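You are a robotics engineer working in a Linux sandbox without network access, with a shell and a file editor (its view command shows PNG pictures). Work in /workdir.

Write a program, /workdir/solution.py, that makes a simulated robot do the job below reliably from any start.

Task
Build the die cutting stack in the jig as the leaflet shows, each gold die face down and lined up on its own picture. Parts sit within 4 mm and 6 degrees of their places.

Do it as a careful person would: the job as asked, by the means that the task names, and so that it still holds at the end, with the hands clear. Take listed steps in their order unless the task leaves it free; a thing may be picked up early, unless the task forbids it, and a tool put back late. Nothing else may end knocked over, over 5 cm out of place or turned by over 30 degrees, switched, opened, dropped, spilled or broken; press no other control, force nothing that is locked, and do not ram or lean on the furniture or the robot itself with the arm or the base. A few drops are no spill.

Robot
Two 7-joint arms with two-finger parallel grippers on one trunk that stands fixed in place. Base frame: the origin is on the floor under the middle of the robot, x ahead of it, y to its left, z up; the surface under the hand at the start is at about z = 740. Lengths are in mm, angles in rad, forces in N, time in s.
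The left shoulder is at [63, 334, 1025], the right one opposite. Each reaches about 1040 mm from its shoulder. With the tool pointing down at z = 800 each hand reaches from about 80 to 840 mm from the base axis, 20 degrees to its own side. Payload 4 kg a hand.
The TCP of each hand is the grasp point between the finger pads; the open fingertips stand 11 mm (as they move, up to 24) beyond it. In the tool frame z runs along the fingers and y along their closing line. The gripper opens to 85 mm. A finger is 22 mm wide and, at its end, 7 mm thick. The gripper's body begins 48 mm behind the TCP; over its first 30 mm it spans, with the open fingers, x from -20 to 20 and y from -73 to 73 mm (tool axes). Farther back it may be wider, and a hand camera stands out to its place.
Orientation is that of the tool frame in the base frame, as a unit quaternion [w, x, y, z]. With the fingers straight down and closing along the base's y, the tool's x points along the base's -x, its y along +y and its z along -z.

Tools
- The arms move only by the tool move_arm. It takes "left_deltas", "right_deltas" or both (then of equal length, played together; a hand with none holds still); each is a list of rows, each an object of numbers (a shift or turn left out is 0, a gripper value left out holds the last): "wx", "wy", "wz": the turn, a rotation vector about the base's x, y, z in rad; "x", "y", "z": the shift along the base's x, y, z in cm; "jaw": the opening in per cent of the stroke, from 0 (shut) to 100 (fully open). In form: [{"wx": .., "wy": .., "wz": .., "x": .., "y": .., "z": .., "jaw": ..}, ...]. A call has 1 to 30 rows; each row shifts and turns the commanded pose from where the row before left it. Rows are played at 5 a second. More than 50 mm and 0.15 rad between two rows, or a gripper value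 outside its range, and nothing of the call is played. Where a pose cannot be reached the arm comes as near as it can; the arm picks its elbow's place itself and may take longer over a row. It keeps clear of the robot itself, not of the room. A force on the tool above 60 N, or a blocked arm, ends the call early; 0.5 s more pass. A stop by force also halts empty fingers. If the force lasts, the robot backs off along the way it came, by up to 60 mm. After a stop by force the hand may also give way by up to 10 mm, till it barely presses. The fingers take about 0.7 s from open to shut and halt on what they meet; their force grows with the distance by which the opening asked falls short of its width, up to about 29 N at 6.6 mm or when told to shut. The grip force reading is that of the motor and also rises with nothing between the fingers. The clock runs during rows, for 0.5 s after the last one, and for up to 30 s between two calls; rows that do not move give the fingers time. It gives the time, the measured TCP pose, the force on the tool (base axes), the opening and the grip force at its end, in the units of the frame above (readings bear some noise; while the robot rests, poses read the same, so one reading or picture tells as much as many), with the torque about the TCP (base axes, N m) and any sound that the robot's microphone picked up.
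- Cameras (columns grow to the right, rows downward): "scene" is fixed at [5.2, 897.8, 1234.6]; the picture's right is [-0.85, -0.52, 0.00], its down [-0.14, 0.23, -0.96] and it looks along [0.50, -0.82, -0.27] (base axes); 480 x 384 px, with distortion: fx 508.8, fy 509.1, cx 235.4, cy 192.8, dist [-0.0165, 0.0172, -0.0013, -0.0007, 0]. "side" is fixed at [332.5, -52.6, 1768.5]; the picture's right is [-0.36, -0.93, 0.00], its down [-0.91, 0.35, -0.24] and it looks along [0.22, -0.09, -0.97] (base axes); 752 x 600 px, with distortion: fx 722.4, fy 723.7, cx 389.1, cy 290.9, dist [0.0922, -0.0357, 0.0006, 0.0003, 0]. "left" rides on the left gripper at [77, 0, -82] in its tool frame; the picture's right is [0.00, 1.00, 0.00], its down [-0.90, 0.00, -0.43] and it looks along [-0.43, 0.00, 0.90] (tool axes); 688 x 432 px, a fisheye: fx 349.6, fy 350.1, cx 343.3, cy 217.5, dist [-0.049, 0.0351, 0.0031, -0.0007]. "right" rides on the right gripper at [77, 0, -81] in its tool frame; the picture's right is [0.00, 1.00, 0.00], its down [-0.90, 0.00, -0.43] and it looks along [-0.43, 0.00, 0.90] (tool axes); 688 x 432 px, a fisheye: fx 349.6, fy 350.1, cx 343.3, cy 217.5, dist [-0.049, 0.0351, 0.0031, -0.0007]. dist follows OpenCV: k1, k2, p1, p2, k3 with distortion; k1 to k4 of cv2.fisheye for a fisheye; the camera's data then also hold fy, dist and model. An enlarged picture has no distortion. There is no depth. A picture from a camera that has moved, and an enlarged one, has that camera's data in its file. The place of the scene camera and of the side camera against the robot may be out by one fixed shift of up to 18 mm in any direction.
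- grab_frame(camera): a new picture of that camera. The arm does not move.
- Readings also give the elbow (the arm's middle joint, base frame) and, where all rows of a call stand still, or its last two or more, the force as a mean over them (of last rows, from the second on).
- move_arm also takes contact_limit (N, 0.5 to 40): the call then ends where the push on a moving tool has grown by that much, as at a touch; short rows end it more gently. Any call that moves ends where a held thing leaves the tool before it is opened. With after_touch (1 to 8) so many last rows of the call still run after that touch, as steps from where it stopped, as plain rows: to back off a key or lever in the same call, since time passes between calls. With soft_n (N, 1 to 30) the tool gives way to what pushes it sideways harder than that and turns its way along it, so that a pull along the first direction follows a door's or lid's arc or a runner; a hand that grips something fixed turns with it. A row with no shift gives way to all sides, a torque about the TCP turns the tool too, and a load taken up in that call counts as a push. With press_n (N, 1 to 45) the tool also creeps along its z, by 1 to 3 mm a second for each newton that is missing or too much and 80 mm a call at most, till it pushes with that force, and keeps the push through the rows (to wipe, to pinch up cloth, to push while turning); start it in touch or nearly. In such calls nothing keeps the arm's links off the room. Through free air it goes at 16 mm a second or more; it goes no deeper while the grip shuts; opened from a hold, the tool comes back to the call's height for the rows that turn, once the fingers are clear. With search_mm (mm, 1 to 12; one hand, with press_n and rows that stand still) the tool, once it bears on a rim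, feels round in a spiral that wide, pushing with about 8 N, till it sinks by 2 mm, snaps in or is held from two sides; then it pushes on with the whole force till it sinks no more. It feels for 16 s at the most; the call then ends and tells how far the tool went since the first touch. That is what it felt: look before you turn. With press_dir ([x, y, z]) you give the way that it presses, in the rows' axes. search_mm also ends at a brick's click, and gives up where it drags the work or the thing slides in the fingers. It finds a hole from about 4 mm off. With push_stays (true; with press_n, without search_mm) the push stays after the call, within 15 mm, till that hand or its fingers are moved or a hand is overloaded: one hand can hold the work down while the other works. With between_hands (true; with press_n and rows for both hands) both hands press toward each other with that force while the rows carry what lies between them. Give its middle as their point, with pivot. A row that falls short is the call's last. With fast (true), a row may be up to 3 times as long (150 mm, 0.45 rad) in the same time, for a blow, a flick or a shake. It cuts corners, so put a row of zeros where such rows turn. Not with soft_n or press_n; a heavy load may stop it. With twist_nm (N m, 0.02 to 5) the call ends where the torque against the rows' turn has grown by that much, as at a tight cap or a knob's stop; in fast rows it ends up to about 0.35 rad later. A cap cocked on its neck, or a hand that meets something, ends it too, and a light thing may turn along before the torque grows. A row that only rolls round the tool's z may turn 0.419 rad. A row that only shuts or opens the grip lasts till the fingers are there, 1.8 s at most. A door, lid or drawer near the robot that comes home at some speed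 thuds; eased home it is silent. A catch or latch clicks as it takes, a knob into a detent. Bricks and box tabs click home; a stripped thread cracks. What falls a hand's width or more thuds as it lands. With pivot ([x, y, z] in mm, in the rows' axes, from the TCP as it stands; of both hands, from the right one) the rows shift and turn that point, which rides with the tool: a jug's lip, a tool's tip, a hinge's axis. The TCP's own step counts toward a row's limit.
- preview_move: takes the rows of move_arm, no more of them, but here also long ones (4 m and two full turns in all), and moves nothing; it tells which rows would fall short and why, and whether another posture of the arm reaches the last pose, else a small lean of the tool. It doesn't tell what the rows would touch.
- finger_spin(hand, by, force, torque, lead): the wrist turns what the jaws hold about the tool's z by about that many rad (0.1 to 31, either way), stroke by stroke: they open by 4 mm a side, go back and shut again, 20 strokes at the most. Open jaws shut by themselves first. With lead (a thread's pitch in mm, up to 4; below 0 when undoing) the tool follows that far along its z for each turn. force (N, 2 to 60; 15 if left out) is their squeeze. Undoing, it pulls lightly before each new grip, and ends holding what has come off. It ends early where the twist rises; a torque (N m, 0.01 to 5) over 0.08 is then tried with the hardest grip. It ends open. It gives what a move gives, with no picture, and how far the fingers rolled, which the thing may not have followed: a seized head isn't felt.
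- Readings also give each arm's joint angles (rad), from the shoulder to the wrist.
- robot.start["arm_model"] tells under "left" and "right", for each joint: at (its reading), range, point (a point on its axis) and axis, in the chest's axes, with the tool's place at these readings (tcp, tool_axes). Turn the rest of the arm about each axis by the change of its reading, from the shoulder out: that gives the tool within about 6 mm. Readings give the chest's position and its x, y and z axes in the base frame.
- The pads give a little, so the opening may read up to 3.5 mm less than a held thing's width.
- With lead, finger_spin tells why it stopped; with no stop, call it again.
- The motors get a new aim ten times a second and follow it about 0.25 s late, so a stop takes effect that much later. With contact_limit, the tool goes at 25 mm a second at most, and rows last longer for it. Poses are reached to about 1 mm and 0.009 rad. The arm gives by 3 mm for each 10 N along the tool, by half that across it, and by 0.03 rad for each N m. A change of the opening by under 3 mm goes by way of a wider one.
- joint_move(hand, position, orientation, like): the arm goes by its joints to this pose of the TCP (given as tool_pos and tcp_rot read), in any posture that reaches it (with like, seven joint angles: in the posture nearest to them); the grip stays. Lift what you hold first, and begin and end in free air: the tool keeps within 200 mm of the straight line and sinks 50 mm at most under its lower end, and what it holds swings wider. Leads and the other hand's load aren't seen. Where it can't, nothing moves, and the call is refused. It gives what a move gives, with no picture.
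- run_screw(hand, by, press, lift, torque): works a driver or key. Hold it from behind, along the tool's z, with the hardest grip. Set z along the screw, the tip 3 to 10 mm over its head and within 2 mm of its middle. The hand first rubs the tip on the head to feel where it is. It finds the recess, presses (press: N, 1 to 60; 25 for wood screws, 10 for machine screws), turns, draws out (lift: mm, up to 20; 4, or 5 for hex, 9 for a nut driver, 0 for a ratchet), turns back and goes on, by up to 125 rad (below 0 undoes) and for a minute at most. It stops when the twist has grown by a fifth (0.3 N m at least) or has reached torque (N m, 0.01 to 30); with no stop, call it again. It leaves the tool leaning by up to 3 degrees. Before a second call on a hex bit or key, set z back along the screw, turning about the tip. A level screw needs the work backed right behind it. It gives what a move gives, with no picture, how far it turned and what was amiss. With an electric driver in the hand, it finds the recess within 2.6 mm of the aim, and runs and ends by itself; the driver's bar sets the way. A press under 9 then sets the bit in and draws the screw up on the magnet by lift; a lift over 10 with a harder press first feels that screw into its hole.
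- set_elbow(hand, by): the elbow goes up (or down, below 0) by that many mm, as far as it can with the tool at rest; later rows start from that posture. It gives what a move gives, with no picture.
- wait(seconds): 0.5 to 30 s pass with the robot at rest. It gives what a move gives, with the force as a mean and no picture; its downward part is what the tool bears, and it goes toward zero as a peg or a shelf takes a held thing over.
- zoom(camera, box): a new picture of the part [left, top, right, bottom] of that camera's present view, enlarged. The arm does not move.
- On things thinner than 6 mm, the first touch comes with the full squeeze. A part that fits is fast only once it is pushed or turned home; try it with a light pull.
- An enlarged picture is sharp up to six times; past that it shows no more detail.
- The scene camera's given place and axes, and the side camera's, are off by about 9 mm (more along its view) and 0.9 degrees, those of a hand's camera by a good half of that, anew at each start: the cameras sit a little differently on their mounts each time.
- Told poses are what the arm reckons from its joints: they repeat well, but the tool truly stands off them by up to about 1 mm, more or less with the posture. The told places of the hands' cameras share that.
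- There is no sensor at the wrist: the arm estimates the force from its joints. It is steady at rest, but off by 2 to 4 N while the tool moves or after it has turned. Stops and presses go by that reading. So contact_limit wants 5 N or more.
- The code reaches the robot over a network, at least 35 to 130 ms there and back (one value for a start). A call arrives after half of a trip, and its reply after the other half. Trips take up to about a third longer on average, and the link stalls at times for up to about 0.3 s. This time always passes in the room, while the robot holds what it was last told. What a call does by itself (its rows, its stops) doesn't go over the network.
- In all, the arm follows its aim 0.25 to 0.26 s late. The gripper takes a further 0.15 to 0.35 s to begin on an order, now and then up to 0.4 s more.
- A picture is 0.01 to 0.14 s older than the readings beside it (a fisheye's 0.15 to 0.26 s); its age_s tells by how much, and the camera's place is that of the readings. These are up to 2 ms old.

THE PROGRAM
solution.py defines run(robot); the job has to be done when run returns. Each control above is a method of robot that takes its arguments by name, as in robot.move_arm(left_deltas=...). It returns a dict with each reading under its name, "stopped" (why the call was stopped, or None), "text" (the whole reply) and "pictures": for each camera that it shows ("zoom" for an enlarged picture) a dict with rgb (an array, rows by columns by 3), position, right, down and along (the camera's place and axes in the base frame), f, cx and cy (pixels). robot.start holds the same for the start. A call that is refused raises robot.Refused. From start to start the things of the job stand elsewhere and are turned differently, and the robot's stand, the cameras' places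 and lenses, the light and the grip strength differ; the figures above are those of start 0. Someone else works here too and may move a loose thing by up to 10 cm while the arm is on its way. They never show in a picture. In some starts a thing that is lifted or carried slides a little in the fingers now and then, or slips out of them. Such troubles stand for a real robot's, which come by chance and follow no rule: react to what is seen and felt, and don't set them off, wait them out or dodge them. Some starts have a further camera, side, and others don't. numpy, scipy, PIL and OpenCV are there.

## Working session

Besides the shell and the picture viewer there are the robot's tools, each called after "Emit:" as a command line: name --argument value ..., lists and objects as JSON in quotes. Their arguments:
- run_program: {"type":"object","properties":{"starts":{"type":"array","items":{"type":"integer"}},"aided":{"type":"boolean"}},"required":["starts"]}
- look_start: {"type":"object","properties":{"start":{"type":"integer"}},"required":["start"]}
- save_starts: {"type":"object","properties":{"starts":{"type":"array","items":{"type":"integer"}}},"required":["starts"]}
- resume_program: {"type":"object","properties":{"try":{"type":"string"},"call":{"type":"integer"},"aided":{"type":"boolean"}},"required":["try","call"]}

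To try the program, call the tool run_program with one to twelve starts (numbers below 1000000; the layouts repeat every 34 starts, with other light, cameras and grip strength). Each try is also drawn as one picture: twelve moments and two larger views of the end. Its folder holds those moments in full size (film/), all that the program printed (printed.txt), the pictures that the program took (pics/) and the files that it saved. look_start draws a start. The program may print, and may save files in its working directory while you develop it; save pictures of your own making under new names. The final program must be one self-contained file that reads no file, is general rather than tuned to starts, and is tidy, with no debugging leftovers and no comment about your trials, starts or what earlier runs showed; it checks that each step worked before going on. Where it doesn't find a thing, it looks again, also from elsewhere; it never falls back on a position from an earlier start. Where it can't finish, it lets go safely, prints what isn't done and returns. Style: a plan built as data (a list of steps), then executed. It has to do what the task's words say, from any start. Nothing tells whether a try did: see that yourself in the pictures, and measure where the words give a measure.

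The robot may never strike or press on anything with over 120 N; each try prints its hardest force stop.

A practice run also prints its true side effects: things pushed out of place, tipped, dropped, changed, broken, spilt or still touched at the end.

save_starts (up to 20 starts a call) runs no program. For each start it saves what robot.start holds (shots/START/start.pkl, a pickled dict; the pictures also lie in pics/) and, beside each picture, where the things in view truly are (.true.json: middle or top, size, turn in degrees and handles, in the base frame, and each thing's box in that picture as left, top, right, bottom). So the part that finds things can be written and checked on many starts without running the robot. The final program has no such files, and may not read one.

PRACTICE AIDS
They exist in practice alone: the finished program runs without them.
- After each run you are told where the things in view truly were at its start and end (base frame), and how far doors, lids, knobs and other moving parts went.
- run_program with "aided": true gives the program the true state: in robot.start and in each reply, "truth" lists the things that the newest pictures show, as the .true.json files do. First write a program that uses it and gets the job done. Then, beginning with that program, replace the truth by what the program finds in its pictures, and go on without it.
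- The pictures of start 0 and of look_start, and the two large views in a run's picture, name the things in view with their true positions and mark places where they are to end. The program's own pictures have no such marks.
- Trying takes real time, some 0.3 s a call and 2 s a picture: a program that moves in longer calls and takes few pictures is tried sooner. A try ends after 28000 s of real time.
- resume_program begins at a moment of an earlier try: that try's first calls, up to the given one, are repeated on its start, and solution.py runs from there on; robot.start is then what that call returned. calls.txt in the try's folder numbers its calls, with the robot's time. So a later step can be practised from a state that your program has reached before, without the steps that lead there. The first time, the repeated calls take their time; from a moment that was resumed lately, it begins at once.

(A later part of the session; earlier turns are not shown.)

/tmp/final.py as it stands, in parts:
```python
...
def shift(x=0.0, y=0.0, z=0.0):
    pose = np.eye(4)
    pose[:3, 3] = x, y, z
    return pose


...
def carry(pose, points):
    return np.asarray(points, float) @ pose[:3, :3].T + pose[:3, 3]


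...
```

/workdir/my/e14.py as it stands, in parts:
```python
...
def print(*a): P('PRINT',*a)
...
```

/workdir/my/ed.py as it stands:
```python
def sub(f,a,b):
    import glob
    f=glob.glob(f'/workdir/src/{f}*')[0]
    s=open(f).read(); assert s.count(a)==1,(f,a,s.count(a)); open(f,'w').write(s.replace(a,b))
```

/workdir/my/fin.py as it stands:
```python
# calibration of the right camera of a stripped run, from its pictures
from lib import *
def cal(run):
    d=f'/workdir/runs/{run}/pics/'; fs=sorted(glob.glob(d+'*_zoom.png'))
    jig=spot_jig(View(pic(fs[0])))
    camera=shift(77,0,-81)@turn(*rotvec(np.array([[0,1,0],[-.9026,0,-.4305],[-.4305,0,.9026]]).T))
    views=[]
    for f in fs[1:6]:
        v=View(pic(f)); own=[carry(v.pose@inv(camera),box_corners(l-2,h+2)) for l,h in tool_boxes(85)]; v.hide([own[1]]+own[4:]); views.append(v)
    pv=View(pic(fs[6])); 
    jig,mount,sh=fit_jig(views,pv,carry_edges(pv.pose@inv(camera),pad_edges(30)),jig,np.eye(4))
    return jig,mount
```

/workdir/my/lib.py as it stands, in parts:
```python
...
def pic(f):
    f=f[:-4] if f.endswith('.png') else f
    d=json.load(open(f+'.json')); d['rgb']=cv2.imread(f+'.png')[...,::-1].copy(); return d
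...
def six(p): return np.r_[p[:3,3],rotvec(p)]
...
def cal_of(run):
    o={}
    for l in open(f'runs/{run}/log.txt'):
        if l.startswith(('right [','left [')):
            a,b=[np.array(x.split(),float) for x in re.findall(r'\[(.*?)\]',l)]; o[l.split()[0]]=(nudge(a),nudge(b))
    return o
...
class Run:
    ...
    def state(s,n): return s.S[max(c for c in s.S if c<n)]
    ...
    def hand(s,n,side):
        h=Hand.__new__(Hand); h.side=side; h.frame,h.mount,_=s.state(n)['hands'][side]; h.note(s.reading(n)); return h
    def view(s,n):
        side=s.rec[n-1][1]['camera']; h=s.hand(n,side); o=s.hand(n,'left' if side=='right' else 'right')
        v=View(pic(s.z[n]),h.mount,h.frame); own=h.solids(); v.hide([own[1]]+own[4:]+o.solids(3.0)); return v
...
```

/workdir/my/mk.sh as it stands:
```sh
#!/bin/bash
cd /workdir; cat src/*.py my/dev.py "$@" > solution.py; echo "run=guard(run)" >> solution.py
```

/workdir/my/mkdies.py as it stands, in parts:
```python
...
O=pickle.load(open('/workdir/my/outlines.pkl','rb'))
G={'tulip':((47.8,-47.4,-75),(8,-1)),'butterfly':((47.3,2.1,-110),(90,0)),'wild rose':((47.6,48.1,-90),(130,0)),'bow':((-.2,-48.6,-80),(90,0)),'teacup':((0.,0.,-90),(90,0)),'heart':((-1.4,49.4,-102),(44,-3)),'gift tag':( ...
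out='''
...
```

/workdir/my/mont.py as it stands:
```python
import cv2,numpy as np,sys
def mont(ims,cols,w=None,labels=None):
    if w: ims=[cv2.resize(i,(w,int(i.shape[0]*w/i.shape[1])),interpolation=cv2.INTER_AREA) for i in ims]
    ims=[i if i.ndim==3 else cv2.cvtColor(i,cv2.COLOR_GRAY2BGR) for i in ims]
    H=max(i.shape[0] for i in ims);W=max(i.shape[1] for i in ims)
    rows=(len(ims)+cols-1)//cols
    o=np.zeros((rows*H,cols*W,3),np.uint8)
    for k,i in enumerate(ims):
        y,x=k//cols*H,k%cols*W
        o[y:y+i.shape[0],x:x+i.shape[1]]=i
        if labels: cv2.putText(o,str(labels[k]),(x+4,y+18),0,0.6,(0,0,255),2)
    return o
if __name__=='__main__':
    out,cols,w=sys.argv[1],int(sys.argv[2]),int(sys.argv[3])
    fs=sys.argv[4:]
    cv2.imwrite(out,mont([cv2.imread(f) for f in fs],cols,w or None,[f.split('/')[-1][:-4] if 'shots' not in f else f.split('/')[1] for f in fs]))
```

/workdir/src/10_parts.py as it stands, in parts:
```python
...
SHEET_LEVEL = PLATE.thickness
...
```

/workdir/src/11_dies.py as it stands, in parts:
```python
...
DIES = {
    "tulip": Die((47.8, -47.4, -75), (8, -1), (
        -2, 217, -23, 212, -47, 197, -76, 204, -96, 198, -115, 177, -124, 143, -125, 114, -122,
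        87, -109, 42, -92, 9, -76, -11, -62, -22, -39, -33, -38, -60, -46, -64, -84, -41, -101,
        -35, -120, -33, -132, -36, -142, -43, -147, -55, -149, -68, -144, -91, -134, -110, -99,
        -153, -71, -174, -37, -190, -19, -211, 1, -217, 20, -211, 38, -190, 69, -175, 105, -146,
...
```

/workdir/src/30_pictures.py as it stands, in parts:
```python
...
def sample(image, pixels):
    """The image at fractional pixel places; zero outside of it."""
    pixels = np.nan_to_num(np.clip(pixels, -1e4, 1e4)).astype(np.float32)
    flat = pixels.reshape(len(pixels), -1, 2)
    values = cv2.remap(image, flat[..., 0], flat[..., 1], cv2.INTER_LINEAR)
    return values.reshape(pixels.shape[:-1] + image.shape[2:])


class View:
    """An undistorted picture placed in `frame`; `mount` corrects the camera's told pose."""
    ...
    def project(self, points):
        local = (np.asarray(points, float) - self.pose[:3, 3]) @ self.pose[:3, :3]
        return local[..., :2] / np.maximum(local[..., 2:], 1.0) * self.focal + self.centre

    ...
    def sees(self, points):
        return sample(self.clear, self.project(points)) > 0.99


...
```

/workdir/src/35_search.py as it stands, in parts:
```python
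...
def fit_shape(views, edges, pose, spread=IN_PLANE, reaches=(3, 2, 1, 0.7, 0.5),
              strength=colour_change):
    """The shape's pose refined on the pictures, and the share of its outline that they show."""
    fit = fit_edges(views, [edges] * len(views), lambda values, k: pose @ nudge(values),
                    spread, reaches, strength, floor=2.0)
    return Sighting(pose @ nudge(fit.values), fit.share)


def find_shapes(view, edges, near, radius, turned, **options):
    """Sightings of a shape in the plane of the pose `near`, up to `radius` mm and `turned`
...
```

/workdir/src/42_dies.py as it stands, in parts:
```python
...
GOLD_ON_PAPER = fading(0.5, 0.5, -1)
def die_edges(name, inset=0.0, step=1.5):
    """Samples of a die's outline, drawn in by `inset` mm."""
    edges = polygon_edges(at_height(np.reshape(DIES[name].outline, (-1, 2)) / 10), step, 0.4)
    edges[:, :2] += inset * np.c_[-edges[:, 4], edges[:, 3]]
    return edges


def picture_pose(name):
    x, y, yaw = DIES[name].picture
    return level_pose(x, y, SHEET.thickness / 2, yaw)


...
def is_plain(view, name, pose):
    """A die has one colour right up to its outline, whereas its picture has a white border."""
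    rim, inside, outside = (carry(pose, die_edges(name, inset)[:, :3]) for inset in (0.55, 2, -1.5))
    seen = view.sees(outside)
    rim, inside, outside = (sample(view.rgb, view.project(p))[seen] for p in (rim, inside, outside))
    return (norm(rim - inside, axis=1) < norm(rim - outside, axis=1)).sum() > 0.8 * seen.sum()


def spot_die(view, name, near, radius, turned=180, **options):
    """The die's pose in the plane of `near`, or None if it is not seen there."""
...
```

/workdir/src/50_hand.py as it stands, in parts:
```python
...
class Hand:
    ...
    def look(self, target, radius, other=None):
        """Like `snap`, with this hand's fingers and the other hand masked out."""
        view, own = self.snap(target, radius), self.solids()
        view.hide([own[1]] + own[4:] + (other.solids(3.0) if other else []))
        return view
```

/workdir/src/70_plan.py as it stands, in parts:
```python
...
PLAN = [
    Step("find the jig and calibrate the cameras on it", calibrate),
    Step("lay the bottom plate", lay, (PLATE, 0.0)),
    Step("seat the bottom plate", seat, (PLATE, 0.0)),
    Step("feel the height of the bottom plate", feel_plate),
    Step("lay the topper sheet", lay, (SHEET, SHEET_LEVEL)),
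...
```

View /workdir/my/m.png

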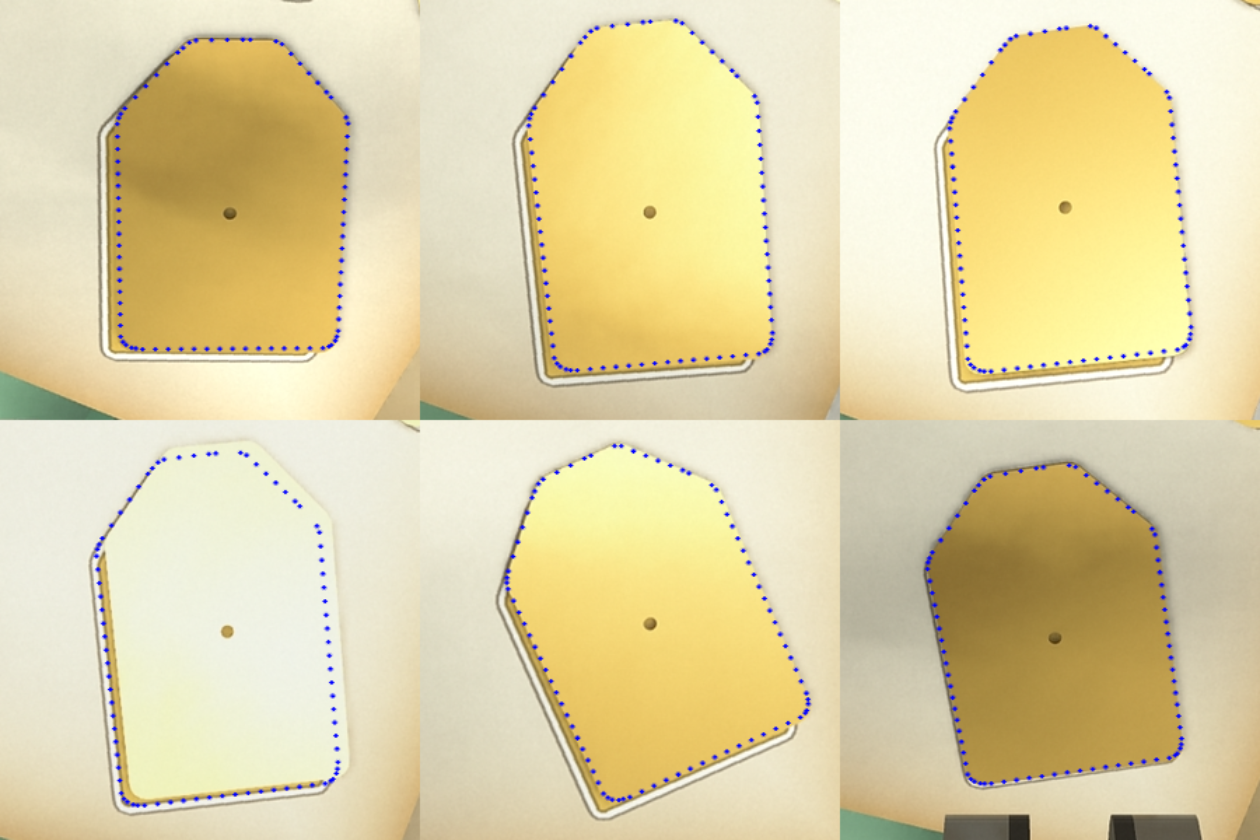

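```bash
cd /workdir && nproc && cat > my/t.py <<'E'
from lib import *
from multiprocessing import Pool
cv2.setNumThreads(1)
def job(run):
    R=Run(run); out=[]
    for l in open(R.d+'/log.txt'):
        m=re.match(r'\s+(\d+) die set ([a-z ]+) \[',l)
        if not m: continue
        n,name=int(m[1]),m[2]; v=R.view(n); sheet=R.state(n)['job']['sheet']
        near=sheet@picture_pose(name)@shift(z=.8)
        for other in list(DIES)[list(DIES).index(name)+1:]:
            if other!='gift tag' and hash((run,other,name))%3: continue
            for s in find_shapes(v,die_edges(other),near,70,180,strength=GOLD_ON_PAPER)[:3]:
                out.append((round(s.share,2),is_plain(v,other,s.pose),other,name,run,n,(inv(near)@s.pose)[:2,3].round()))
    return out
runs=[d.split('/')[-1] for d in sorted(glob.glob('/workdir/runs/03[46]_*'))]
with Pool() as p: o=sum(p.map(job,runs),[])
o.sort(key=lambda r:-r[0])
print(len(o))
for r in [r for r in o if r[1]][:14]: print(*r)
print()
for r in [r for r in o if not r[1]][:4]: print(*r)
E
time OMP_NUM_THREADS=1 OPENBLAS_NUM_THREADS=1 timeout 560 python3 my/t.py
```

```text
2
1371
1.0 True heart teacup 034_start101 265 [-49.  -1.]
1.0 True oak leaf teacup 034_start101 265 [ -2. -49.]
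1.0 True bluebird teacup 034_start101 265 [-47. -48.]
1.0 True teacup bow 034_start102 258 [-46.   9.]
1.0 True gift tag bow 034_start104 239 [-10. -44.]
1.0 True heart teacup 034_start104 240 [-49.  -1.]
1.0 True butterfly tulip 034_start106 249 [-47.  13.]
1.0 True oak leaf teacup 034_start108 248 [ -2. -49.]
1.0 True gift tag bow 034_start109 239 [-10. -45.]
1.0 True wild rose butterfly 036_start214 257 [-43. -15.]
1.0 True heart teacup 036_start217 248 [-49.  -1.]
1.0 True oak leaf teacup 036_start217 248 [ -3. -49.]
1.0 True oak leaf gift tag 036_start219 298 [-44.  17.]
1.0 True bluebird oak leaf 036_start219 308 [-37. -26.]

0.89 False gift tag bow 036_start215 186 [-11. -47.]
0.88 False oak leaf teacup 036_start215 209 [ -3. -50.]
0.72 False wild rose butterfly 036_start215 149 [-45. -16.]
0.69 False oak leaf gift tag 036_start215 246 [-46.  18.]
real	2m7.138s
user	3m42.995s
sys	0m0.889s
```

```bash
cd /workdir && sed -i "s/        near=sheet@picture_pose/        if PLAN[R.state(n)['step']].arguments!=(name,): continue\n        near=sheet@picture_pose/" my/t.py && time OMP_NUM_THREADS=1 OPENBLAS_NUM_THREADS=1 timeout 560 python3 my/t.py
```

```text
1263
0.61 True gift tag bow 034_start106 167 [-10. -47.]
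0.6 True heart bow 034_start103 170 [ -9. -50.]
0.58 True oak leaf heart 036_start216 212 [ 56. -37.]
0.56 True gift tag bow 036_start213 170 [-11. -47.]
0.56 True heart bow 036_start214 166 [-10. -49.]
0.56 True heart bow 036_start220 166 [ -9. -49.]
0.55 True heart bow 034_start107 213 [ -8. -49.]
0.54 True heart bow 034_start100 177 [ -8. -50.]
0.53 True heart bow 034_start105 184 [-10. -49.]
0.53 True heart bow 034_start109 166 [-10. -49.]
0.5 True heart bow 036_start216 175 [ -9. -50.]
0.49 True gift tag wild rose 036_start215 172 [-15.   9.]
0.48 True gift tag wild rose 034_start105 170 [-15.   9.]
0.48 True gift tag tulip 034_start108 125 [13. 13.]

0.89 False gift tag bow 036_start215 186 [-11. -47.]
0.88 False oak leaf teacup 036_start215 209 [ -3. -50.]
0.72 False wild rose butterfly 036_start215 149 [-45. -16.]
0.66 False heart teacup 034_start110 185 [-52.  -0.]
real	1m39.035s
user	3m9.276s
sys	0m0.785s
```

```bash
cd /workdir && cp my/t.py my/t_false.py && cat > my/t.py <<'E'
from fin import *
jig,mount=cal('042_start309')
goal=shift(0.8,-0.8,SHEET_LEVEL+.15)@picture_pose('gift tag')@shift(z=.8)
for k in [267,269,271,273,292,293,302]:
    v=View(pic(f'runs/042_start309/pics/{k}_zoom.png'),mount,jig); E=die_edges('gift tag')
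    S=find_shapes(v,E,goal,30,180,strength=GOLD_ON_PAPER)
    for s in S[:3]:
        t=fit_shape([v],E,s.pose,reaches=(0.4,))
        print(k,six(inv(goal)@s.pose)[[0,1,5]],round(s.share,2),is_plain(v,'gift tag',s.pose),round(t.share,2))
    for s in find_shapes(v,E,goal,30,180)[:2]: print('    cc',six(inv(goal)@s.pose)[[0,1,5]],round(s.share,2),is_plain(v,'gift tag',s.pose))
E
python3 my/t.py; grep -h "die set gift" runs/03[456]_*/log.txt | awk '{$1="";print}' | sed 's/die set gift tag//' | tr -d '\n'; echo; grep -h -B1 "die set gift" runs/03[456]_*/log.txt | grep spot | awk '{print $(NF-1)}' | sort | tr '\n' ' '
```

```text
267 [2.28 1.3  0.25] 0.58 True 0.61
267 [ 1.07  0.49 -0.52] 0.56 True 0.6
267 [   2.38   -6.11 -179.77] 0.39 True 0.54
    cc [1.89 0.72 1.54] 0.7 True
    cc [   2.38   -5.59 -179.83] 0.61 True
269 [2.16 1.22 0.27] 0.57 True 0.85
269 [2.16 1.23 0.27] 0.57 True 0.83
269 [ 6.78  2.38 46.77] 0.21 False 0.35
    cc [2.07 1.04 0.14] 0.99 True
    cc [1.87 0.5  0.96] 0.81 True
271 [1.8  1.64 0.38] 0.56 True 0.77
271 [1.8  1.65 0.38] 0.56 True 0.76
271 [ 0.7   0.3  -0.17] 0.55 True 0.6
    cc [ 1.84  1.25 -0.54] 0.87 True
    cc [ 1.84  1.26 -0.54] 0.86 True
273 [0.59 0.23 0.  ] 0.56 False 0.6
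273 [ 0.6   0.22 -0.02] 0.56 False 0.6
273 [  0.64  -6.78 179.62] 0.27 False 0.33
    cc [1.73 0.92 0.58] 1.0 True
    cc [   1.98   -6.4  -179.32] 0.65 True
292 [ 2.34  1.44 -0.15] 0.67 True 0.54
292 [ 1.26  0.88 -0.64] 0.6 True 0.52
292 [   2.39   -5.82 -179.85] 0.37 True 0.44
    cc [ 2.31  1.31 -0.05] 0.76 True
    cc [0.89 0.88 0.28] 0.62 True
293 [2.2  1.19 0.62] 0.82 True 0.87
293 [2.16 0.63 0.42] 0.79 True 0.8
293 [   2.37   -6.29 -179.47] 0.56 True 0.63
    cc [2.22 1.16 0.33] 0.92 True
    cc [   2.38   -6.22 -179.42] 0.64 True
302 [ 0.21  0.35 -0.32] 1.0 True 0.88
302 [ 0.19  0.33 -0.35] 1.0 True 0.88
302 [ 0.22  0.38 -0.31] 1.0 True 0.9
    cc [0.22 0.66 0.14] 0.89 True
    cc [0.18 0.47 0.26] 0.88 True
  [ 0.39 -0.47 0.06] 1  [0.79 0.73 0.26] 1  [-0.93 0.02 -0.27] 1  [-0.27 0.04 -1. ] 1  [ 0.25 1.11 -0.39] 1  [-1.35 -0.2 2.37] 1  [ 1.01 0.77 -2.63] 1  [ 0.03 1.01 -0.72] 1  [-0.3 1.28 -0.77] 1  [-0.36 0.06 1.87] 1  [-1.06 0.05 1.47] 1  [-1.36 0.68 -1.83] 1  [-1.82 0.68 1.19] 1  [-0. -1.18 2. ] 1  [-0.79 0.68 1.34] 1  [-1.93 0.18 -0.75] 1  [0.05 0.19 1.01] 1  [ 1.39 -0.69 0.38] 1  [-0.57 -1.02 1.69] 1  [ 0.46 0.23 -0.67] 1  [ 0.71 -0.47 0.35] 1  [-1.75 0.24 1.89] 1  [ 1.18 -1.26 1.52] 1  [ 0.01 -0.2 0.04] 1  [-0.09 0.24 -0.24] 1  [ 0.84 -1.61 -0.5 ] 1  [-1.3 0.36 -1.68] 1  [-1.54 -0.42 -1.84] 1  [ 0.39 3.36 -0.68] 1  [ 0.4 -0.35 1.62] 1  [-0.27 -0.44 1.28] 1  [1.44 0.74 0.76] 1
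0.74 0.79 0.8 0.85 0.85 0.86 0.86 0.9 0.9 0.93 0.94 0.96 0.99 0.99 1.0 1.0 1.0 1.0 1.0 1.0 1.0 1.0 1.0 1.0 1.0 1.0 1.0 1.0 1.0 1.0 1.0 1.0 
```

```bash
cd /workdir && sed -e "s/,strength=GOLD_ON_PAPER//" -e "s/\[:2,3\].round()))/[:2,3].round(),v.sees(carry(s.pose,die_edges(other)[:,:3])).mean().round(2)))/" -e "s/if r\[1\]\]\[:14\]/if r[1]][:6]+[r for r in o if r[1] and r[-1]>0.8][:10]/" my/t_false.py > my/t.py && time OMP_NUM_THREADS=1 OPENBLAS_NUM_THREADS=1 timeout 560 python3 my/t.py
```

```text
1164
0.98 True oak leaf butterfly 036_start214 138 [-52. -12.] 0.45
0.97 True heart teacup 034_start110 185 [-52.  -0.] 0.38
0.93 True teacup butterfly 034_start107 149 [ 20. -43.] 0.36
0.92 True gift tag butterfly 036_start213 140 [ 20. -43.] 0.43
0.92 True gift tag butterfly 036_start216 138 [ 20. -43.] 0.46
0.92 True gift tag butterfly 036_start221 140 [ 20. -43.] 0.43
0.76 True gift tag tulip 036_start212 133 [24. 31.] 1.0
0.68 True bluebird oak leaf 036_start217 231 [-16. -26.] 0.84
0.65 True gift tag tulip 034_start101 134 [-6. 16.] 1.0
0.65 True gift tag heart 034_start110 200 [-39.  -8.] 0.92
0.63 True gift tag tulip 034_start102 124 [-5. 18.] 1.0
0.62 True gift tag wild rose 034_start101 164 [-52. -12.] 0.93
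0.61 True heart tulip 034_start101 134 [7. 1.] 1.0
0.6 True gift tag tulip 034_start103 125 [22. 26.] 1.0
0.6 True gift tag tulip 034_start104 124 [-5. 18.] 1.0
0.6 True gift tag tulip 036_start215 135 [-5. 18.] 1.0

1.0 False butterfly tulip 034_start100 124 [-49.  13.] 0.5
1.0 False gift tag bow 034_start100 177 [-10. -47.] 0.46
1.0 False butterfly tulip 034_start101 134 [-49.  12.] 0.53
1.0 False gift tag bow 034_start101 179 [-10. -46.] 0.5
real	1m38.585s
user	3m10.498s
sys	0m0.455s
```

```bash
cd /workdir && cat > my/t.py <<'E'
from lib import *
from multiprocessing import Pool
cv2.setNumThreads(1)
def frac(view,name,pose):
    rim, inside, outside = (carry(pose, die_edges(name, inset)[:, :3]) for inset in (0.55, 2, -1.5))
    seen = view.sees(outside)
    rim, inside, outside = (sample(view.rgb, view.project(p))[seen] for p in (rim, inside, outside))
    return round(float((norm(rim - inside, axis=1) < norm(rim - outside, axis=1)).mean()),2)
def job(run):
    R=Run(run); out=[]
    for l in open(R.d+'/log.txt'):
        m=re.match(r'\s+(\d+) (?:die set ([a-z ]+)|sheet) \[',l)
        if not m: continue
        n,name=int(m[1]),m[2]; st=PLAN[R.state(n)['step']]
        if st.arguments!=(name,) and st.action is not centre_sheet: continue
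        v=R.view(n); sheet=R.state(n)['job']['sheet']
        for other in list(DIES)[list(DIES).index(name)+1 if name else 0:]:
            near=sheet@picture_pose(other)@shift(z=.8); vis=v.sees(carry(near,die_edges(other)[:,:3])).mean()
            if vis<0.7: continue
            for s in find_shapes(v,die_edges(other),near,8,15):
                if s.share>0.65: out.append((frac(v,other,s.pose),round(s.share,2),other,name,run,n,vis.round(2)))
    return out
runs=[d.split('/')[-1] for d in sorted(glob.glob('/workdir/runs/03[456]_*'))]
with Pool() as p: o=sum(p.map(job,runs),[])
o.sort(key=lambda r:-r[0]); print(len(o))
for r in [r for r in o if r[3]][:5]+[r for r in o if not r[3]][:5]: print(*r)
E
time OMP_NUM_THREADS=1 OPENBLAS_NUM_THREADS=1 timeout 560 python3 my/t.py
```

```text
1780
0.75 0.98 heart wild rose 034_start105 170 0.71
0.75 0.95 heart wild rose 034_start105 170 0.71
0.73 0.86 heart teacup 034_start102 180 0.8
0.7 0.95 heart wild rose 034_start105 170 0.71
0.69 0.84 heart teacup 034_start106 181 0.74
0.81 0.87 teacup None 036_start212 99 1.0
0.81 0.95 gift tag None 036_start219 117 1.0
0.79 0.86 teacup None 036_start219 108 1.0
0.78 0.83 teacup None 034_start108 108 1.0
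0.78 0.85 teacup None 036_start212 99 1.0
real	0m35.856s
user	1m6.992s
sys	0m0.602s
```

```bash
cd /workdir && cat > my/t.py <<'E'
from ed import sub
sub('64','''    """The pose of a die that lies near this pose, seen from where the hand is or from above."""
''','''    """The pose of a die that lies near this pose, seen from where the hand is or from above.

    Gold does not stand out against a yellow picture, so close to that pose any edge will do.
    """
''')
sub('64','''        seen = spot_die(hand.look(near[:3, 3], 55), name, near, 30, strength=GOLD_ON_PAPER)
        if seen is not None:
            return seen
''','''        view = hand.look(near[:3, 3], 55)
        for radius, turned, strength in ((30, 180, GOLD_ON_PAPER), (8, 15, colour_change)):
            seen = spot_die(view, name, near, radius, turned, strength=strength)
            if seen is not None:
                return seen
''')
E
python3 my/t.py; my/mk.sh; python3 -c "print([(s,s%34) for s in range(314,340)])"
```

```text
[(314, 8), (315, 9), (316, 10), (317, 11), (318, 12), (319, 13), (320, 14), (321, 15), (322, 16), (323, 17), (324, 18), (325, 19), (326, 20), (327, 21), (328, 22), (329, 23), (330, 24), (331, 25), (332, 26), (333, 27), (334, 28), (335, 29), (336, 30), (337, 31), (338, 32), (339, 33)]
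```

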